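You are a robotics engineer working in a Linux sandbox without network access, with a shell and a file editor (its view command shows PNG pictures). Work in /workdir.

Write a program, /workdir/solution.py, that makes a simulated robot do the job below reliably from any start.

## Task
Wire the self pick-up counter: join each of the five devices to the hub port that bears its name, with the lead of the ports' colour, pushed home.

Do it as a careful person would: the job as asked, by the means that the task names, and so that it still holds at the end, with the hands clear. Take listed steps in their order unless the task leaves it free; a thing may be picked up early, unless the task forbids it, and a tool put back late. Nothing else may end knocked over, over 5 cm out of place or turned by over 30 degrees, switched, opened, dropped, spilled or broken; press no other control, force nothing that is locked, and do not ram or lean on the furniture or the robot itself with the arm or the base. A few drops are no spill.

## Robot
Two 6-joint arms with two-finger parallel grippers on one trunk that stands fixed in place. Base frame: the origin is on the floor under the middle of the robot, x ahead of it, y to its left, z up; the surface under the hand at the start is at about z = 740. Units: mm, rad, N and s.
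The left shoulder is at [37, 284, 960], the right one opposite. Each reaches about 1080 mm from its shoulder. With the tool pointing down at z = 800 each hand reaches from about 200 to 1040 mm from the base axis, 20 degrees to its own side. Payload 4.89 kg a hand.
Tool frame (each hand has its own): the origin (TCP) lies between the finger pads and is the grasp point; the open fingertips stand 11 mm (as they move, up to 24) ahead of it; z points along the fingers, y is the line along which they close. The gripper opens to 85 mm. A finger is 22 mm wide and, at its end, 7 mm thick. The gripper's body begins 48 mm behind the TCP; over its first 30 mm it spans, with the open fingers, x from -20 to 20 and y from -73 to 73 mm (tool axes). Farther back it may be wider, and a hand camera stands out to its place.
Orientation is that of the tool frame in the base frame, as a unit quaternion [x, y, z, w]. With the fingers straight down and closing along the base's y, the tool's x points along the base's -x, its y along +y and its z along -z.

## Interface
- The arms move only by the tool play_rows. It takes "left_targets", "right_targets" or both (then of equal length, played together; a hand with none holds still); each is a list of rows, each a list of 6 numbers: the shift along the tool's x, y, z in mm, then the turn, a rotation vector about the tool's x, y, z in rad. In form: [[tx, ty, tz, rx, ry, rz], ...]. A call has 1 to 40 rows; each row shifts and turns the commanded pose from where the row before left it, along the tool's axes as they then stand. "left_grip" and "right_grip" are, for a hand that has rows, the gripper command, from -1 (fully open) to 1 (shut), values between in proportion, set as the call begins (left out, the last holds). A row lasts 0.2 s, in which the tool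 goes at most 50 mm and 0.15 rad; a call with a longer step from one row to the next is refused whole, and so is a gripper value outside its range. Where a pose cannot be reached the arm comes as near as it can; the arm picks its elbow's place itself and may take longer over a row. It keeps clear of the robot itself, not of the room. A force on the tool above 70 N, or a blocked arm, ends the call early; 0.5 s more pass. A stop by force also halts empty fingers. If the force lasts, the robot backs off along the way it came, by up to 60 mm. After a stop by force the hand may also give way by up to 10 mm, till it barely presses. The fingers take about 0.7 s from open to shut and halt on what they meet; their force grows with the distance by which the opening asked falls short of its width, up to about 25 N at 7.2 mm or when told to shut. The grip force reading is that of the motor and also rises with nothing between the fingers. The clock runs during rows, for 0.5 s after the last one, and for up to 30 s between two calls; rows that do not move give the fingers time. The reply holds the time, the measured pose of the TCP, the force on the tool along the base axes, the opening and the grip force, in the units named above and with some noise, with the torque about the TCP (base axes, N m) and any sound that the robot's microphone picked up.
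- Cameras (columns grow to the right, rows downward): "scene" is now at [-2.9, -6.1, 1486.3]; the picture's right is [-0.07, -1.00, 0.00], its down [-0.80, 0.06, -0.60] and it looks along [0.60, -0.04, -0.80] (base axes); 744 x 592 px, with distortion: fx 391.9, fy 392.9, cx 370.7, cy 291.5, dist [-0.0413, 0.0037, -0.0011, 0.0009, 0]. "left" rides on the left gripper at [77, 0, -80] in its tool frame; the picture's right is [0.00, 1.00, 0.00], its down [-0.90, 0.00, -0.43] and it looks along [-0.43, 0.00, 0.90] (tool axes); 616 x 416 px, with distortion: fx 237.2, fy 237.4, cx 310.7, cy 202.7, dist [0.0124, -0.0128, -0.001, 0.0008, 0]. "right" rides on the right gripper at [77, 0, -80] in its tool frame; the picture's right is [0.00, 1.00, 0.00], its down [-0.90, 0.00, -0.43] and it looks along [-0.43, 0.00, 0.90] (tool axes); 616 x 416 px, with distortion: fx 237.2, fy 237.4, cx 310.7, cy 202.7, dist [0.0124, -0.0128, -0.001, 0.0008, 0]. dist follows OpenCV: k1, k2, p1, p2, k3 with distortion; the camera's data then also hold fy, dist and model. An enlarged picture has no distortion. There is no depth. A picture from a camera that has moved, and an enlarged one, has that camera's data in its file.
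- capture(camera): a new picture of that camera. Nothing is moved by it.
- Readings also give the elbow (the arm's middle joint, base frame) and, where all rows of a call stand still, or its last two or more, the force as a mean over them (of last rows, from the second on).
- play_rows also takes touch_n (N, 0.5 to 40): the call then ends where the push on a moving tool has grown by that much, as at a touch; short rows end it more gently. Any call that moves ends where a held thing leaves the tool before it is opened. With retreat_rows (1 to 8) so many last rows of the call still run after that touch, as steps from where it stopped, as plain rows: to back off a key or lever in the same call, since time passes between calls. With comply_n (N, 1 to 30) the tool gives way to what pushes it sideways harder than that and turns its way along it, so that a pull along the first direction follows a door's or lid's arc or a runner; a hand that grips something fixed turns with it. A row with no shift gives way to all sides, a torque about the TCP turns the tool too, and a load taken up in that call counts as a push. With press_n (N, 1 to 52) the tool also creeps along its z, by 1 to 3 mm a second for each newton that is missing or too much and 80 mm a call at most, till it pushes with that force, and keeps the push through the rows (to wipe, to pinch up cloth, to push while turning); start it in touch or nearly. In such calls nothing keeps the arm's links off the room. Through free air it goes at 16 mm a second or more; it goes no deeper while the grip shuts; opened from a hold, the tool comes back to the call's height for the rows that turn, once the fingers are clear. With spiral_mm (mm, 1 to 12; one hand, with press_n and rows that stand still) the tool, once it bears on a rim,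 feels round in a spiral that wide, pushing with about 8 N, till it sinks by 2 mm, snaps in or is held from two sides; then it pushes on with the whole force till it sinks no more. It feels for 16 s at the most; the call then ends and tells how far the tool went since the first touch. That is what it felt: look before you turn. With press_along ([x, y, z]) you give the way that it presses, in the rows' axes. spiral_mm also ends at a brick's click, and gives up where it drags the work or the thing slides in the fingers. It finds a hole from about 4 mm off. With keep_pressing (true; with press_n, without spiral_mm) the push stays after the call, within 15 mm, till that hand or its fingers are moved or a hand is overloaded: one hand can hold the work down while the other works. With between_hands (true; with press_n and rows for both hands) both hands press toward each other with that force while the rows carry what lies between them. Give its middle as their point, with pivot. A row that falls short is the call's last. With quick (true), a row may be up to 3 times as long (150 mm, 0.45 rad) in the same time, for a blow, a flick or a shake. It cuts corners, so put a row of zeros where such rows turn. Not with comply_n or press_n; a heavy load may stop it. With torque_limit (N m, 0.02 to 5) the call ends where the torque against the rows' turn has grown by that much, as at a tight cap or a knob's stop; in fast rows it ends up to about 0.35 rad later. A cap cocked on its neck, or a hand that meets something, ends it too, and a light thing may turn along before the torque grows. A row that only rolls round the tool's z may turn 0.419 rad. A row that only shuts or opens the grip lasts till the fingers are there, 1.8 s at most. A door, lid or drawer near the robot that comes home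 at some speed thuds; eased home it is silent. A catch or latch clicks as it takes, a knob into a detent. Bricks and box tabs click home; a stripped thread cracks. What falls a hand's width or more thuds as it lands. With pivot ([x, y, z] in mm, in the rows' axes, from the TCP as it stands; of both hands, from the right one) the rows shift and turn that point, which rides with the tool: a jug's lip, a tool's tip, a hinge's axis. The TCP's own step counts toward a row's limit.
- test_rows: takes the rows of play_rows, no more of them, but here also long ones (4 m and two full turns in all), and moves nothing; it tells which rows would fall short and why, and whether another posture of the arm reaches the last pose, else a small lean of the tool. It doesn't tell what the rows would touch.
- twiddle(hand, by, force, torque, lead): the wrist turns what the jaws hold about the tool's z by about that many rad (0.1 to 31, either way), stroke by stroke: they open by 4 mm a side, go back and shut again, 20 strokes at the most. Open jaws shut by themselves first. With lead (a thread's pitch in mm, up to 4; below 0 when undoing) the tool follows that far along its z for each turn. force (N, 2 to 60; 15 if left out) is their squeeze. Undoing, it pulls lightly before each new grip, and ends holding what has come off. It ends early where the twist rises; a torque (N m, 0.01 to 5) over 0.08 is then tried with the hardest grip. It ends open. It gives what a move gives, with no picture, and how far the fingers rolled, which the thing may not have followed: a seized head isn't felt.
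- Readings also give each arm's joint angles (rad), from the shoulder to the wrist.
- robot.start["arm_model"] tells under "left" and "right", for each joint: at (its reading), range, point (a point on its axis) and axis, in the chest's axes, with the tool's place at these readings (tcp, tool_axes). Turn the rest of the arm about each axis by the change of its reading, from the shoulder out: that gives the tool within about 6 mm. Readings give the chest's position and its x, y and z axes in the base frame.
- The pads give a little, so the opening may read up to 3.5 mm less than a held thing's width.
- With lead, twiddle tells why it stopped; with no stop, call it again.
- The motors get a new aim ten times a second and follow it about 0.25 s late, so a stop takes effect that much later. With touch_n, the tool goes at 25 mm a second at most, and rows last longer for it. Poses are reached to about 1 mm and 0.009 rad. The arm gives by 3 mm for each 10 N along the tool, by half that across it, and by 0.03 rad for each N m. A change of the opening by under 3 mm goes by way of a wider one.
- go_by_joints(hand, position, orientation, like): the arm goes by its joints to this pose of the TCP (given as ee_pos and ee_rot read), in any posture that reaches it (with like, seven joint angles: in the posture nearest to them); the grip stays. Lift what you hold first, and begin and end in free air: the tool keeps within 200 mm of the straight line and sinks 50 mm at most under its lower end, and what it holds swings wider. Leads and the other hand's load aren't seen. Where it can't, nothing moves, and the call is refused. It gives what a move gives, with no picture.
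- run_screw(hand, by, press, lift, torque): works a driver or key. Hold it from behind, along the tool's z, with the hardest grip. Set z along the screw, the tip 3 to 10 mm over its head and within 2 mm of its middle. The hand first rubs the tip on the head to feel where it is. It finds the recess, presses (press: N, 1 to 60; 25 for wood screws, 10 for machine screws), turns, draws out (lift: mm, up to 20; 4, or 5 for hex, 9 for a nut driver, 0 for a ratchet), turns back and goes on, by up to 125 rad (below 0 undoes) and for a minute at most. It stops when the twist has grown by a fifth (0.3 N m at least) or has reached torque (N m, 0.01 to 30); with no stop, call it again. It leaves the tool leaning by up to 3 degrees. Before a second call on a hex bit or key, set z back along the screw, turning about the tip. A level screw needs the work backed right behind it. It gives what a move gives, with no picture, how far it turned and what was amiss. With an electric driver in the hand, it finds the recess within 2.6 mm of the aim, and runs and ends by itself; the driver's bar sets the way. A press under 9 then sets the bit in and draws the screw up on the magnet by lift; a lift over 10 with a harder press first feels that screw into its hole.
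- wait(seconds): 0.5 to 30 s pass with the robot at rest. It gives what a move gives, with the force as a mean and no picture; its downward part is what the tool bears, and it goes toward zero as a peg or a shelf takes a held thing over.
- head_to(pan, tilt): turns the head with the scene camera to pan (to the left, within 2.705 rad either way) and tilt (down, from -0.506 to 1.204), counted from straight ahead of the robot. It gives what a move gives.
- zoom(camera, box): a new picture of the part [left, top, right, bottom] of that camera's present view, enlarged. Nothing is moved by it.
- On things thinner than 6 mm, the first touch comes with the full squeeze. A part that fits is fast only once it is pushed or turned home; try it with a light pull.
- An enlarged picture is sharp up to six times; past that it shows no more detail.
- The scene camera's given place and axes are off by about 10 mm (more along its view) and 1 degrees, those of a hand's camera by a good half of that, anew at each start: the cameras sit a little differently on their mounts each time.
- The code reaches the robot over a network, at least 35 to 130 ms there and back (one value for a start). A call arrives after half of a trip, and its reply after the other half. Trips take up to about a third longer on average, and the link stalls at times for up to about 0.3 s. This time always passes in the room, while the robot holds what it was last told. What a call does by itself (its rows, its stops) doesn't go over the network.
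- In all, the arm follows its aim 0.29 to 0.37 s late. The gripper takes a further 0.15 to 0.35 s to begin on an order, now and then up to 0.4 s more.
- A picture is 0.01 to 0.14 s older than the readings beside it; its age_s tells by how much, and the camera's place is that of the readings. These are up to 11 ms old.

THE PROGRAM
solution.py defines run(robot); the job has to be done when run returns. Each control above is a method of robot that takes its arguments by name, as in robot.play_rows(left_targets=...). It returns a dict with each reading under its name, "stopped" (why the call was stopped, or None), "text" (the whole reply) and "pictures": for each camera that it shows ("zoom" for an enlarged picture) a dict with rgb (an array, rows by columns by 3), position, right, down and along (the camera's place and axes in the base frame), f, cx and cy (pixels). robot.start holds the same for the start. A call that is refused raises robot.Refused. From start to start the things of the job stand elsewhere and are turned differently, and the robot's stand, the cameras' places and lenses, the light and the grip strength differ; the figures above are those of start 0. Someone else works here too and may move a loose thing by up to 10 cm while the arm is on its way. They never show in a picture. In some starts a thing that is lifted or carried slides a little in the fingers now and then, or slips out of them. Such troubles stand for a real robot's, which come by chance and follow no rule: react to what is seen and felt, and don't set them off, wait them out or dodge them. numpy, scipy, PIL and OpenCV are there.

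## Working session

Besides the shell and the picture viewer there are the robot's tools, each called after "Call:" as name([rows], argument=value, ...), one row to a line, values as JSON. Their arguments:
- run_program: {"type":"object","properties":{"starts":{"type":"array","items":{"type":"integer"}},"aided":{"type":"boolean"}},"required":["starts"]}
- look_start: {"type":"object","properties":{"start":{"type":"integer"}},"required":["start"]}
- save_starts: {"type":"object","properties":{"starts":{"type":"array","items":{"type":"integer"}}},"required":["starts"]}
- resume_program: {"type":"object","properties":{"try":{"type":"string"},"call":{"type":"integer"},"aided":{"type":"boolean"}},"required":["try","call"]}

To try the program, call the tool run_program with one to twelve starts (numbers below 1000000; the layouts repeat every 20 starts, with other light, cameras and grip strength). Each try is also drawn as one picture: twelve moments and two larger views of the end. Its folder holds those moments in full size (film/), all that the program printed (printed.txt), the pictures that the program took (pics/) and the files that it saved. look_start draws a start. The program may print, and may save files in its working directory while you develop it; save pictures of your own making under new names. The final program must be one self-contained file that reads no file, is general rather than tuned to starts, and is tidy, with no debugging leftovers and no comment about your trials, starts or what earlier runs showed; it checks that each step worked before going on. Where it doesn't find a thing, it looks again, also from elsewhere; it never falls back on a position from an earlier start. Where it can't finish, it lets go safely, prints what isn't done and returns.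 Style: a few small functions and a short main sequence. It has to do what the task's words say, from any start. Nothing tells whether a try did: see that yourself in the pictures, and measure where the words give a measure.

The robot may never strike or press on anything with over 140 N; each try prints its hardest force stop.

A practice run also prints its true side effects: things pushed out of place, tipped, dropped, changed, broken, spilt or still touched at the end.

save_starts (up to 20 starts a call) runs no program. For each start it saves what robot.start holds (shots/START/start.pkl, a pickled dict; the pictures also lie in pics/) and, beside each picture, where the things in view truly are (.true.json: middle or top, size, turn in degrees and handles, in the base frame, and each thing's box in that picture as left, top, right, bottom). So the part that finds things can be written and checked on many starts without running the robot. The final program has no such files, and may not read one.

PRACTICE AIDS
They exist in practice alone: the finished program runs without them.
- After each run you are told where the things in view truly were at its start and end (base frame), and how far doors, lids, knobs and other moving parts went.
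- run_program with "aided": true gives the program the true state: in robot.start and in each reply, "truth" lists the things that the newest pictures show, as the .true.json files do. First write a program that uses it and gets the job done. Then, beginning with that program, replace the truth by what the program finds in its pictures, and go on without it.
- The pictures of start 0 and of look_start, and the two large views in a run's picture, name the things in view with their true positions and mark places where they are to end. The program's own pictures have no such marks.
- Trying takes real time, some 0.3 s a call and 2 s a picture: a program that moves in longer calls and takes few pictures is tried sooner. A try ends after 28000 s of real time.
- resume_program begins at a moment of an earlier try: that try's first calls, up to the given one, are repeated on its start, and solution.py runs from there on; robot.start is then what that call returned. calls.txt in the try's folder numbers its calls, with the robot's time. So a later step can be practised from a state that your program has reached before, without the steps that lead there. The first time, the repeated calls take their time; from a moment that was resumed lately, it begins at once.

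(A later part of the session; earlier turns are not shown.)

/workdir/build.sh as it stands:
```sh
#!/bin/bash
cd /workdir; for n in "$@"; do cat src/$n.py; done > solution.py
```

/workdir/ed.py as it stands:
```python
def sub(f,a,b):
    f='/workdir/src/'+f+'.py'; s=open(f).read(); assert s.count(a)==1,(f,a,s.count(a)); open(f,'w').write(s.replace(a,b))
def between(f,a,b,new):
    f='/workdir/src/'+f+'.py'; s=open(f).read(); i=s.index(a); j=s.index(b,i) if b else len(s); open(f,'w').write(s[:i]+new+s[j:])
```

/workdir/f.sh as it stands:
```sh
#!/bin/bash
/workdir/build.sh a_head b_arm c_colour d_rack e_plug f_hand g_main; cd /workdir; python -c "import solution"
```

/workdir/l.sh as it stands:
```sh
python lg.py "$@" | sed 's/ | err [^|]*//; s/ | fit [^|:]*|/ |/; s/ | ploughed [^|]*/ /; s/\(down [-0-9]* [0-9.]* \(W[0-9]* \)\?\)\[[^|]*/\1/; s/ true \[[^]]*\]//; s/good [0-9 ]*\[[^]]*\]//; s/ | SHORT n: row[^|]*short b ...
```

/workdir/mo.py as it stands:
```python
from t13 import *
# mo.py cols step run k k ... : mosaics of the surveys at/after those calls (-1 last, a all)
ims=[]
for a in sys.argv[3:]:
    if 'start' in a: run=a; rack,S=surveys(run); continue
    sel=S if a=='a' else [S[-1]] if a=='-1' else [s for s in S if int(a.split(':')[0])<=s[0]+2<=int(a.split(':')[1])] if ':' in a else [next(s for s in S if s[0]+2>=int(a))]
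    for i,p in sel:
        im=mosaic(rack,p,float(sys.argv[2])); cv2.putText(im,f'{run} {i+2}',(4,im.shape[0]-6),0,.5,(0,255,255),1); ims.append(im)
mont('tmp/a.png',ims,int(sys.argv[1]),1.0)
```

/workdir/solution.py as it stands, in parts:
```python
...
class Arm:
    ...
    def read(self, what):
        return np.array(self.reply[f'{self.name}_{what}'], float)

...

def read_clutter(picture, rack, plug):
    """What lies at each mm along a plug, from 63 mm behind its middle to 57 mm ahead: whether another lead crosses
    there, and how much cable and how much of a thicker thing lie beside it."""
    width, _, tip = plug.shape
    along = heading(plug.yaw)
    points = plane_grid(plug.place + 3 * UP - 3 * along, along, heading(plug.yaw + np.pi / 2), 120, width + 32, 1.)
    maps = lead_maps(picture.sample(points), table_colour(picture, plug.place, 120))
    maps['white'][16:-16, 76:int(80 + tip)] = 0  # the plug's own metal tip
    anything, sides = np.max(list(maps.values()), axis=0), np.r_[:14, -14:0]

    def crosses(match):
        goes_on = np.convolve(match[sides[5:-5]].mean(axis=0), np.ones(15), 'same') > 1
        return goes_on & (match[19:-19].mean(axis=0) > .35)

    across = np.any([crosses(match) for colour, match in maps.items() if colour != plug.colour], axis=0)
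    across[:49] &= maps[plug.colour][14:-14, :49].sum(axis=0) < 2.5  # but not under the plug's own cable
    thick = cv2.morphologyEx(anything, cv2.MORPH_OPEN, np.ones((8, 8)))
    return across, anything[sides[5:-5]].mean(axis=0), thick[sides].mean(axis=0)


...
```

View /workdir/tmp/a.png

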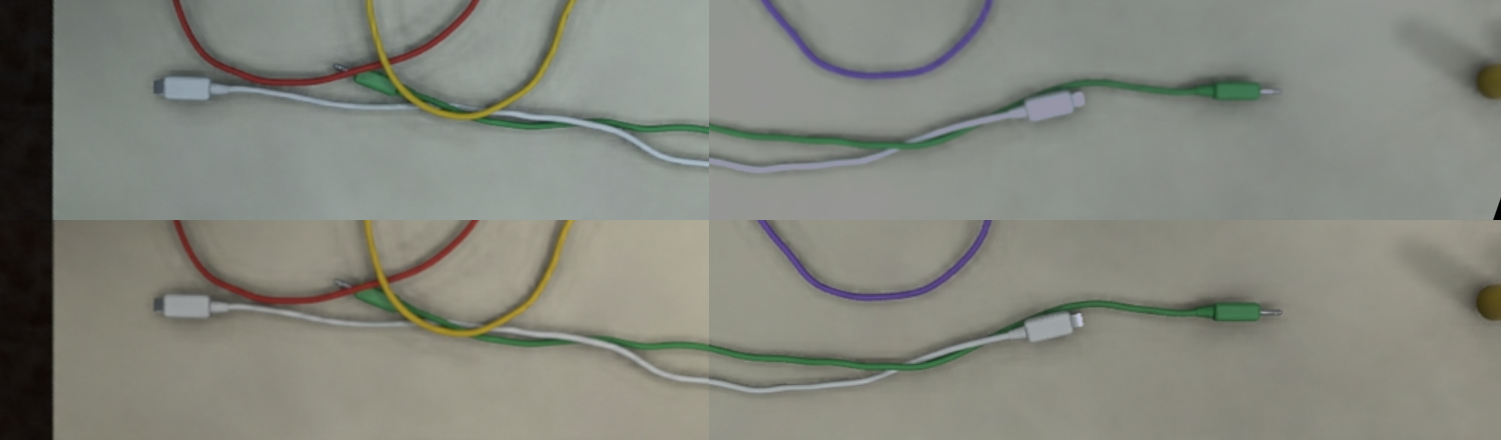

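Call:
run_program(starts=[112,1068,1023,1028,1034,1040,1041,1032], aided=false)

```text
start 112: the program ran to its end; ended at 591 s after 291 calls; force stops 0; side effects: none; picture: runs/036_start112/film.png
truly, at the start (base frame, mm): red lead middle [481.0, 113.0, 743.0]; red plug middle [473.0, 365.0, 746.0], turned 2.0 degrees; red plug middle [491.0, -138.0, 746.0], turned -178.0 degrees; purple lead middle [460.0, 43.0, 742.0]; purple plug middle [461.0, 274.0, 745.0], turned 0.0 degrees; purple plug middle [460.0, -189.0, 745.0], turned 180.0 degrees; yellow lead middle [414.0, 138.0, 743.0]; yellow plug middle [427.0, 381.0, 746.0], turned -3.0 degrees; yellow plug middle [399.0, -105.0, 746.0], turned 177.0 degrees; green lead middle [350.0, -2.0, 744.0]; green plug middle [368.0, 257.0, 746.0], turned -18.0 degrees; green plug middle [366.0, -262.0, 745.0], turned 179.0 degrees; white lead middle [343.0, 107.0, 744.0]; white plug middle [370.0, 365.0, 745.0], turned -2.0 degrees; white plug middle [357.0, -147.0, 747.0], turned -168.0 degrees; battery middle [461.0, -417.0, 767.0], turned -90.0 degrees
truly, at the end (base frame, mm): red lead middle [439.0, 266.0, 755.0]; red plug middle [562.0, 365.0, 775.0], turned -90.0 degrees; red plug middle [562.0, 163.0, 775.0], turned -90.0 degrees; purple lead middle [445.0, -44.0, 756.0]; purple plug middle [561.0, 31.0, 775.0], turned -90.0 degrees; purple plug middle [562.0, -92.0, 775.0], turned -90.0 degrees; yellow lead middle [437.0, 193.0, 756.0]; yellow plug middle [563.0, 260.0, 775.0], turned -90.0 degrees; yellow plug middle [563.0, 119.0, 775.0], turned -90.0 degrees; green lead middle [439.0, -125.0, 758.0]; green plug middle [564.0, -13.0, 775.0], turned -90.0 degrees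; green plug middle [564.0, -266.0, 775.0], turned -90.0 degrees; white lead middle [442.0, -73.0, 757.0]; white plug middle [560.0, 75.0, 775.0], turned -90.0 degrees; white plug middle [560.0, -181.0, 775.0], turned -90.0 degrees; battery middle [461.0, -573.0, 767.0], turned -90.0 degrees
All five leads are plugged in.

start 1068: the program ran to its end; ended at 558 s after 292 calls; force stops 0; side effects: none; picture: runs/036_start1068/film.png
truly, at the start (base frame, mm): red lead middle [500.0, -11.0, 743.0]; red plug middle [531.0, 236.0, 746.0], turned -7.0 degrees; red plug middle [472.0, -258.0, 746.0], turned 178.0 degrees; purple lead middle [504.0, -45.0, 742.0]; purple plug middle [469.0, 182.0, 745.0], turned 5.0 degrees; purple plug middle [530.0, -272.0, 745.0], turned -179.0 degrees; yellow lead middle [406.0, -57.0, 744.0]; yellow plug middle [403.0, 187.0, 746.0], turned -1.0 degrees; yellow plug middle [386.0, -298.0, 747.0], turned 168.0 degrees; green lead middle [406.0, -190.0, 742.0]; green plug middle [368.0, 72.0, 745.0], turned 8.0 degrees; green plug middle [443.0, -451.0, 745.0], turned -172.0 degrees; white lead middle [322.0, -33.0, 742.0]; white plug middle [327.0, 227.0, 745.0], turned -1.0 degrees; white plug middle [320.0, -294.0, 745.0], turned 179.0 degrees; battery middle [461.0, -517.0, 767.0], turned -90.0 degrees
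truly, at the end (base frame, mm): red lead middle [438.0, 167.0, 754.0]; red plug middle [562.0, 265.0, 775.0], turned -90.0 degrees; red plug middle [562.0, 63.0, 775.0], turned -90.0 degrees; purple lead middle [444.0, -126.0, 755.0]; purple plug middle [561.0, -69.0, 775.0], turned -90.0 degrees; purple plug middle [561.0, -192.0, 775.0], turned -89.0 degrees; yellow lead middle [436.0, 86.0, 756.0]; yellow plug middle [563.0, 160.0, 775.0], turned -90.0 degrees; yellow plug middle [564.0, 19.0, 775.0], turned -90.0 degrees; green lead middle [436.0, -242.0, 756.0]; green plug middle [564.0, -113.0, 775.0], turned -90.0 degrees; green plug middle [564.0, -366.0, 775.0], turned -90.0 degrees; white lead middle [438.0, -156.0, 758.0]; white plug middle [560.0, -25.0, 775.0], turned -90.0 degrees; white plug middle [560.0, -281.0, 775.0], turned -90.0 degrees; battery middle [461.0, -621.0, 767.0], turned -90.0 degrees
All five leads are plugged in.

start 1023: the program ran to its end; ended at 722 s after 365 calls; force stops 0; side effects: none; picture: runs/036_start1023/film.png
truly, at the start (base frame, mm): red lead middle [483.0, -106.0, 743.0]; red plug middle [488.0, 146.0, 746.0], turned -1.0 degrees; red plug middle [480.0, -358.0, 746.0], turned 179.0 degrees; purple lead middle [425.0, -163.0, 742.0]; purple plug middle [422.0, 68.0, 745.0], turned -1.0 degrees; purple plug middle [419.0, -393.0, 745.0], turned 179.0 degrees; yellow lead middle [394.0, -77.0, 743.0]; yellow plug middle [345.0, 161.0, 746.0], turned 11.0 degrees; yellow plug middle [437.0, -316.0, 747.0], turned -173.0 degrees; green lead middle [340.0, -212.0, 742.0]; green plug middle [328.0, 52.0, 745.0], turned 2.0 degrees; green plug middle [351.0, -475.0, 745.0], turned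 -178.0 degrees; white lead middle [290.0, -4.0, 742.0]; white plug middle [283.0, 256.0, 745.0], turned 2.0 degrees; white plug middle [299.0, -264.0, 745.0], turned -178.0 degrees; battery middle [411.0, -567.0, 767.0], turned -90.0 degrees
truly, at the end (base frame, mm): red lead middle [388.0, 114.0, 755.0]; red plug middle [512.0, 215.0, 775.0], turned -90.0 degrees; red plug middle [512.0, 13.0, 775.0], turned -90.0 degrees; purple lead middle [393.0, -183.0, 756.0]; purple plug middle [512.0, -119.0, 775.0], turned -90.0 degrees; purple plug middle [512.0, -242.0, 775.0], turned -90.0 degrees; yellow lead middle [387.0, 36.0, 756.0]; yellow plug middle [513.0, 110.0, 775.0], turned -90.0 degrees; yellow plug middle [514.0, -31.0, 775.0], turned -90.0 degrees; green lead middle [386.0, -292.0, 755.0]; green plug middle [514.0, -163.0, 775.0], turned -90.0 degrees; green plug middle [514.0, -416.0, 775.0], turned -90.0 degrees; white lead middle [388.0, -207.0, 758.0]; white plug middle [510.0, -75.0, 775.0], turned -90.0 degrees; white plug middle [510.0, -331.0, 775.0], turned -90.0 degrees; battery middle [411.0, -619.0, 767.0], turned -90.0 degrees
All five leads are plugged in.

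start 1028: the program ran to its end; ended at 586 s after 313 calls; force stops 0; side effects: none; picture: runs/036_start1028/film.png
truly, at the start (base frame, mm): red lead middle [500.0, -11.0, 743.0]; red plug middle [531.0, 236.0, 746.0], turned -7.0 degrees; red plug middle [472.0, -258.0, 746.0], turned 178.0 degrees; purple lead middle [504.0, -45.0, 742.0]; purple plug middle [469.0, 182.0, 745.0], turned 5.0 degrees; purple plug middle [530.0, -272.0, 745.0], turned -179.0 degrees; yellow lead middle [406.0, -57.0, 744.0]; yellow plug middle [403.0, 187.0, 746.0], turned -1.0 degrees; yellow plug middle [386.0, -298.0, 747.0], turned 168.0 degrees; green lead middle [406.0, -190.0, 742.0]; green plug middle [368.0, 72.0, 745.0], turned 8.0 degrees; green plug middle [443.0, -451.0, 745.0], turned -172.0 degrees; white lead middle [322.0, -33.0, 742.0]; white plug middle [327.0, 227.0, 745.0], turned -1.0 degrees; white plug middle [320.0, -294.0, 745.0], turned 179.0 degrees; battery middle [461.0, -517.0, 767.0], turned -90.0 degrees
truly, at the end (base frame, mm): red lead middle [438.0, 166.0, 754.0]; red plug middle [562.0, 265.0, 775.0], turned -90.0 degrees; red plug middle [562.0, 63.0, 775.0], turned -90.0 degrees; purple lead middle [446.0, -123.0, 755.0]; purple plug middle [561.0, -69.0, 775.0], turned -90.0 degrees; purple plug middle [561.0, -192.0, 775.0], turned -89.0 degrees; yellow lead middle [437.0, 81.0, 756.0]; yellow plug middle [563.0, 160.0, 775.0], turned -90.0 degrees; yellow plug middle [564.0, 19.0, 775.0], turned -90.0 degrees; green lead middle [436.0, -242.0, 755.0]; green plug middle [564.0, -113.0, 775.0], turned -90.0 degrees; green plug middle [564.0, -366.0, 775.0], turned -90.0 degrees; white lead middle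 [439.0, -155.0, 757.0]; white plug middle [560.0, -25.0, 775.0], turned -90.0 degrees; white plug middle [560.0, -281.0, 775.0], turned -90.0 degrees; battery middle [461.0, -621.0, 767.0], turned -90.0 degrees
All five leads are plugged in.

start 1034: the program ran to its end; ended at 579 s after 288 calls; force stops 0; side effects: none; picture: runs/036_start1034/film.png
truly, at the start (base frame, mm): red lead middle [516.0, 143.0, 743.0]; red plug middle [537.0, 394.0, 746.0], turned -5.0 degrees; red plug middle [496.0, -108.0, 746.0], turned 175.0 degrees; purple lead middle [473.0, 21.0, 743.0]; purple plug middle [451.0, 252.0, 747.0], turned 5.0 degrees; purple plug middle [499.0, -209.0, 745.0], turned -174.0 degrees; yellow lead middle [438.0, 215.0, 743.0]; yellow plug middle [476.0, 455.0, 746.0], turned -9.0 degrees; yellow plug middle [403.0, -26.0, 746.0], turned 177.0 degrees; green lead middle [380.0, 63.0, 742.0]; green plug middle [397.0, 325.0, 745.0], turned -3.0 degrees; green plug middle [361.0, -198.0, 745.0], turned 178.0 degrees; white lead middle [358.0, 102.0, 743.0]; white plug middle [321.0, 359.0, 745.0], turned 10.0 degrees; white plug middle [419.0, -150.0, 745.0], turned -167.0 degrees; battery middle [461.0, -367.0, 767.0], turned -90.0 degrees
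truly, at the end (base frame, mm): red lead middle [438.0, 321.0, 754.0]; red plug middle [562.0, 415.0, 774.0], turned -90.0 degrees; red plug middle [562.0, 213.0, 775.0], turned -90.0 degrees; purple lead middle [443.0, 19.0, 756.0]; purple plug middle [561.0, 81.0, 775.0], turned -90.0 degrees; purple plug middle [561.0, -42.0, 775.0], turned -90.0 degrees; yellow lead middle [436.0, 240.0, 756.0]; yellow plug middle [564.0, 310.0, 775.0], turned -90.0 degrees; yellow plug middle [564.0, 169.0, 775.0], turned -90.0 degrees; green lead middle [436.0, -93.0, 756.0]; green plug middle [564.0, 37.0, 775.0], turned -90.0 degrees; green plug middle [564.0, -216.0, 775.0], turned -90.0 degrees; white lead middle [440.0, -11.0, 756.0]; white plug middle [560.0, 125.0, 775.0], turned -90.0 degrees; white plug middle [560.0, -131.0, 775.0], turned -90.0 degrees; battery middle [461.0, -523.0, 767.0], turned -90.0 degrees
All five leads are plugged in.

start 1040: the program ran to its end; ended at 539 s after 271 calls; force stops 0; side effects: none; picture: runs/036_start1040/film.png
truly, at the start (base frame, mm): red lead middle [512.0, 51.0, 747.0]; red plug middle [557.0, 289.0, 746.0], turned -16.0 degrees; red plug middle [586.0, -165.0, 748.0], turned -138.0 degrees; purple lead middle [542.0, -67.0, 742.0]; purple plug middle [568.0, 161.0, 745.0], turned -9.0 degrees; purple plug middle [510.0, -294.0, 745.0], turned 173.0 degrees; yellow lead middle [513.0, -46.0, 744.0]; yellow plug middle [454.0, 187.0, 746.0], turned 11.0 degrees; yellow plug middle [597.0, -273.0, 746.0], turned -160.0 degrees; green lead middle [535.0, -157.0, 744.0]; green plug middle [489.0, 102.0, 745.0], turned 12.0 degrees; green plug middle [569.0, -418.0, 745.0], turned -171.0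 degrees; white lead middle [397.0, 12.0, 742.0]; white plug middle [409.0, 272.0, 745.0], turned -2.0 degrees; white plug middle [387.0, -248.0, 745.0], turned 178.0 degrees; battery middle [511.0, -517.0, 767.0], turned -90.0 degrees
truly, at the end (base frame, mm): red lead middle [489.0, 164.0, 754.0]; red plug middle [612.0, 265.0, 775.0], turned -90.0 degrees; red plug middle [612.0, 63.0, 775.0], turned -90.0 degrees; purple lead middle [494.0, -149.0, 759.0]; purple plug middle [612.0, -69.0, 775.0], turned -90.0 degrees; purple plug middle [611.0, -192.0, 775.0], turned -90.0 degrees; yellow lead middle [487.0, 94.0, 756.0]; yellow plug middle [614.0, 160.0, 775.0], turned -90.0 degrees; yellow plug middle [613.0, 19.0, 775.0], turned -90.0 degrees; green lead middle [496.0, -210.0, 756.0]; green plug middle [614.0, -113.0, 775.0], turned -90.0 degrees; green plug middle [614.0, -366.0, 775.0], turned -90.0 degrees; white lead middle [489.0, -152.0, 754.0]; white plug middle [610.0, -25.0, 775.0], turned -90.0 degrees; white plug middle [610.0, -281.0, 775.0], turned -90.0 degrees; tag barrel middle [421.0, -621.0, 772.0], turned -90.0 degrees
All five leads are plugged in.

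start 1041: the program ran to its end; ended at 537 s after 275 calls; force stops 0; side effects: none; picture: runs/036_start1041/film.png
truly, at the start (base frame, mm): red lead middle [489.0, 75.0, 743.0]; red plug middle [480.0, 327.0, 746.0], turned 1.0 degrees; red plug middle [501.0, -177.0, 746.0], turned 178.0 degrees; purple lead middle [443.0, -72.0, 742.0]; purple plug middle [431.0, 160.0, 745.0], turned 4.0 degrees; purple plug middle [457.0, -303.0, 745.0], turned -177.0 degrees; yellow lead middle [451.0, 135.0, 743.0]; yellow plug middle [419.0, 376.0, 746.0], turned 7.0 degrees; yellow plug middle [467.0, -107.0, 746.0], turned 179.0 degrees; green lead middle [352.0, 66.0, 742.0]; green plug middle [331.0, 329.0, 745.0], turned 4.0 degrees; green plug middle [371.0, -197.0, 745.0], turned -176.0 degrees; white lead middle [273.0, -25.0, 742.0]; white plug middle [277.0, 235.0, 745.0], turned -1.0 degrees; white plug middle [271.0, -285.0, 745.0], turned 179.0 degrees; battery middle [411.0, -417.0, 767.0], turned -90.0 degrees
truly, at the end (base frame, mm): red lead middle [389.0, 269.0, 754.0]; red plug middle [512.0, 365.0, 775.0], turned -90.0 degrees; red plug middle [512.0, 163.0, 775.0], turned -90.0 degrees; purple lead middle [393.0, -28.0, 756.0]; purple plug middle [511.0, 31.0, 775.0], turned -90.0 degrees; purple plug middle [511.0, -92.0, 775.0], turned -90.0 degrees; yellow lead middle [386.0, 188.0, 756.0]; yellow plug middle [513.0, 260.0, 775.0], turned -90.0 degrees; yellow plug middle [513.0, 119.0, 775.0], turned -90.0 degrees; green lead middle [387.0, -143.0, 754.0]; green plug middle [514.0, -13.0, 775.0], turned -90.0 degrees; green plug middle [514.0, -266.0, 775.0], turned -90.0 degrees; white lead middle [388.0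, -56.0, 757.0]; white plug middle [510.0, 75.0, 775.0], turned -90.0 degrees; white plug middle [510.0, -181.0, 774.0], turned -90.0 degrees; battery middle [411.0, -573.0, 767.0], turned -90.0 degrees
All five leads are plugged in.

start 1032: the program ran to its end; ended at 572 s after 293 calls; force stops 0; side effects: none; picture: runs/036_start1032/film.png
truly, at the start (base frame, mm): red lead middle [482.0, 113.0, 743.0]; red plug middle [473.0, 365.0, 746.0], turned 2.0 degrees; red plug middle [491.0, -138.0, 746.0], turned -178.0 degrees; purple lead middle [460.0, 43.0, 742.0]; purple plug middle [461.0, 274.0, 745.0], turned 0.0 degrees; purple plug middle [460.0, -189.0, 745.0], turned 180.0 degrees; yellow lead middle [414.0, 138.0, 743.0]; yellow plug middle [428.0, 381.0, 746.0], turned -3.0 degrees; yellow plug middle [399.0, -106.0, 746.0], turned 177.0 degrees; green lead middle [350.0, -3.0, 744.0]; green plug middle [368.0, 257.0, 746.0], turned -18.0 degrees; green plug middle [365.0, -262.0, 745.0], turned 179.0 degrees; white lead middle [343.0, 107.0, 744.0]; white plug middle [370.0, 365.0, 745.0], turned -2.0 degrees; white plug middle [357.0, -147.0, 747.0], turned -168.0 degrees; battery middle [461.0, -417.0, 767.0], turned -90.0 degrees
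truly, at the end (base frame, mm): red lead middle [438.0, 265.0, 753.0]; red plug middle [562.0, 365.0, 775.0], turned -90.0 degrees; red plug middle [562.0, 163.0, 774.0], turned -90.0 degrees; purple lead middle [445.0, -44.0, 755.0]; purple plug middle [561.0, 31.0, 775.0], turned -90.0 degrees; purple plug middle [561.0, -92.0, 775.0], turned -90.0 degrees; yellow lead middle [437.0, 184.0, 756.0]; yellow plug middle [564.0, 260.0, 775.0], turned -90.0 degrees; yellow plug middle [563.0, 119.0, 775.0], turned -90.0 degrees; green lead middle [438.0, -123.0, 757.0]; green plug middle [564.0, -13.0, 775.0], turned -90.0 degrees; green plug middle [564.0, -266.0, 775.0], turned -90.0 degrees; white lead middle [441.0, -73.0, 756.0]; white plug middle [560.0, 75.0, 775.0], turned -89.0 degrees; white plug middle [560.0, -181.0, 774.0], turned -90.0 degrees; battery middle [461.0, -573.0, 767.0], turned -90.0 degrees
All five leads are plugged in.
```

```bash
cd /workdir; sh l.sh 036 | sed 's/GAPS.*//; s/ | slid [-0-9.]* | grip [0-9.]* | push/ push/g'; python mo.py 3 1.6 036_start1023 50:260
```

```text
036_start1023 [29]y [53]yP [77]r [91]r [105]r [117]rP [142]rP [166]p [190]p [213]g [236] green [165. 4.] t0 (6, '') | down -28 2.8 W48 | slid -8.4 | grip 10.9 | rejected [257]gP [281]w [305] white [220. -1.] t0 (4, '') | down 0 0 push [3.2 0.1 -0.5] | spiral [] [335]wP 
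036_start1028 [29]y [53]yP [77] red [44. 261.] t0 (0, '') | down 0 0 | grip 13.0 | rejected [96]rP [121]rP [145] purple [46. -249.] t0 (7, '') | down 0 0 push [-8.4 -0. -1.1] | spiral SNAP [171]p [194]g [217] green [163. 1.] t0 (6, '') | down -28 2.4 W48 | grip 1.3 | rejected [237]gP [261]w [284]w 
036_start1032 [29]y [53]y [76]r [100]rP [124]p [148]p [171]g [194]gP [218]w [241] white [163. 10.] t0 (4, '') | down -32 2.6 W46 | grip 2.6 | rejected [261] white [148. 2.] t1 (4, '') | down 16 1.2 push [-5.6 -0.1 -0.9] | spiral SNAP 
036_start1034 [29]y [53]y [76]r [95]r [119]rP [143]p [166]p [189]w [212]w [235]g [258]gP 
036_start1040 [29]y [53]yP [78]r [102]r [125]g [149]g [172]w [195]w [218]p [242]p 
036_start1041 [29]y [53]yP [77]r [102]rP [127]p [150]p [174]g [197]gP [221]w [246]w 
036_start1068 [29]y [53]yP [77]r [101]rP [125] purple [46. -247.] t0 (7, '') | down 0 0 push [-4.7 -0. -0.4] | spiral SNAP [151]p [174]g [197] green [166. 5.] t0 (6, '') | down -28 2.9 W48 | grip 0.1 | rejected [217]g [240]w [263]w 
036_start112 [29]y [53]y [76]r [100]rP [124]p [148]p [171]g [194]gP [218] white [223. -393.] t0 (8, '') SHORT 10.0 mm and 0.052 rad) | down 0 0 push [0.5 0.2 0.9] SNAP [241] white [166. 11.] t0 (4, '') | down -32 0.9 W46 | grip 2.9 | rejected [261]wP 
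```

View /workdir/tmp/a.png

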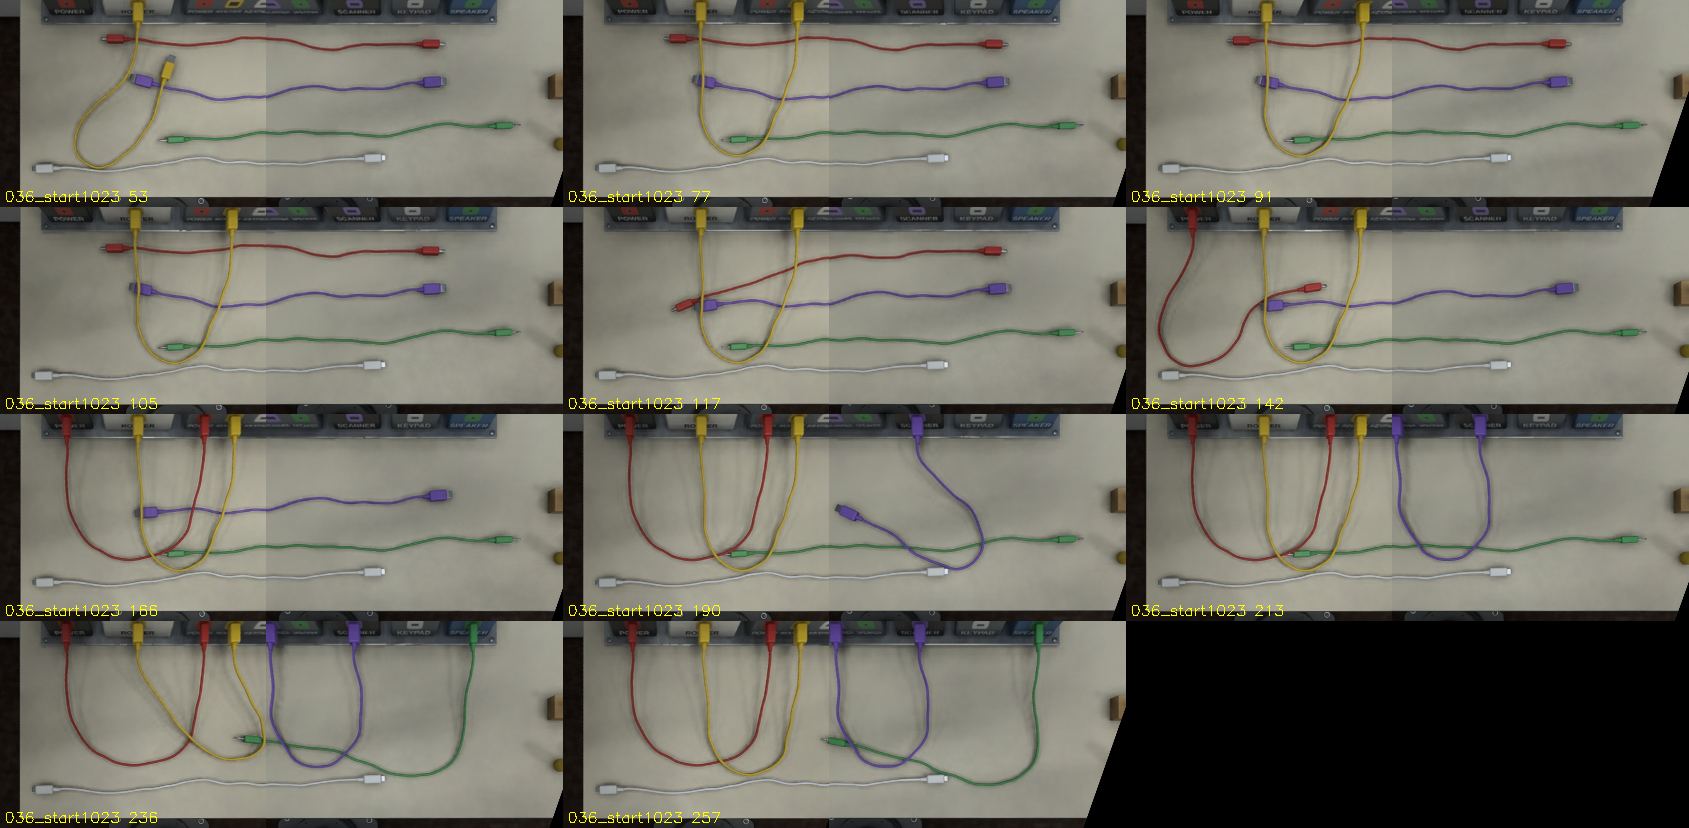

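```bash
cd /workdir && cp -r src tmp/src_036 && ./f.sh && python - <<'E'
import ast,re
s=open('solution.py').read(); t=ast.parse(s)
names=[n.name for n in ast.walk(t) if isinstance(n,(ast.FunctionDef,ast.ClassDef))]
names+=[x.id for n in t.body if isinstance(n,ast.Assign) for tg in n.targets for x in ast.walk(tg) if isinstance(x,ast.Name)]
names+=[(a.asname or a.name) for n in t.body if isinstance(n,(ast.Import,ast.ImportFrom)) for a in n.names]
print('unused',[n for n in names if len(re.findall(r'\b'+n+r'\b',s))<2])
for f in ast.walk(t):
    if isinstance(f,ast.FunctionDef):
        st={x.id for x in ast.walk(f) if isinstance(x,ast.Name) and isinstance(x.ctx,ast.Store)}|{a.arg for a in f.args.args}
        ld={x.id for x in ast.walk(f) if isinstance(x,ast.Name) and isinstance(x.ctx,ast.Load)}
        u=st-ld-{'_','self'}
        if u: print(f.name,u)
print(sorted([(f.end_lineno-f.lineno+1,f.name) for f in ast.walk(t) if isinstance(f,ast.FunctionDef)])[-8:], len(s.split('\n')), max(map(len,s.split('\n'))))
print([l for l in s.split('\n') if '#' in l and '----' not in l])
print(re.findall(r'open\(|pickle|truth|print\(.*',s)); print(repr(s[-120:])); print(re.findall(r'\n{4,}|[^\n]\n\n?(?:def|class) ',s)[:5])
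E
```

```text
unused ['run']
read_clutter {'rack'}
[(18, 'spot_crossings'), (19, 'pick'), (20, 'plan_landing'), (20, 'port_by_edges'), (24, 'adjust'), (25, 'spot_plugs'), (28, 'wire_all'), (29, 'fit_plug')] 1011 119
["# The rack: each port's colour and its place along the front, to the left of the hub's middle.", '# The part of the table where leads can lie: how far out from the front, and from where to where along it.', '# How far to the left or right a lead is drawn by one plug to bring its other plug in front of the hub.', '# A plug is a boot, a block and a metal tip in a line.', '# Each colour against the table top, as log(red / green) and log(blue / green).', "        if colour == 'white':  # its lower sides take on the table's tint", "    maps['white'][16:-16, 76:int(80 + tip)] = 0  # the plug's own metal tip", "    across[:49] &= maps[plug.colour][14:-14, :49].sum(axis=0) < 2.5  # but not under the plug's own cable"]
["print('Not plugged home: ' + ', '.join(missing) if missing else 'All five leads are plugged in.')", "print('Not done: the ports were not found, and no lead is plugged in.')"]
' len(seated - loose) == len(PORTS):\n            break\n    for arm in arms:\n        park(arm)\n    report(seated - loose)\n'
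['s\n\nclass ', 'k\n\nclass ', 's\n\nclass ', ')\ndef ', ')\ndef ']
```

```bash
cd /workdir && python - <<'E'
from ed import *
sub('f_hand','def read_clutter(picture, rack, plug):','def read_clutter(picture, plug):')
sub('f_hand','read_clutter(picture, rack, plug)','read_clutter(picture, plug)')
import glob
from PIL import Image
print({tuple(Image.open(f'{d}/pics/000_{c}.png').size for c in ('left','right','scene')) for d in glob.glob('shots/*')})
E
./f.sh; md5sum solution.py; cp solution.py tmp/final_a.py
```

```text
{((616, 416), (616, 416), (744, 592))}
8750af895c225512af179ea4ce1da612  solution.py
```

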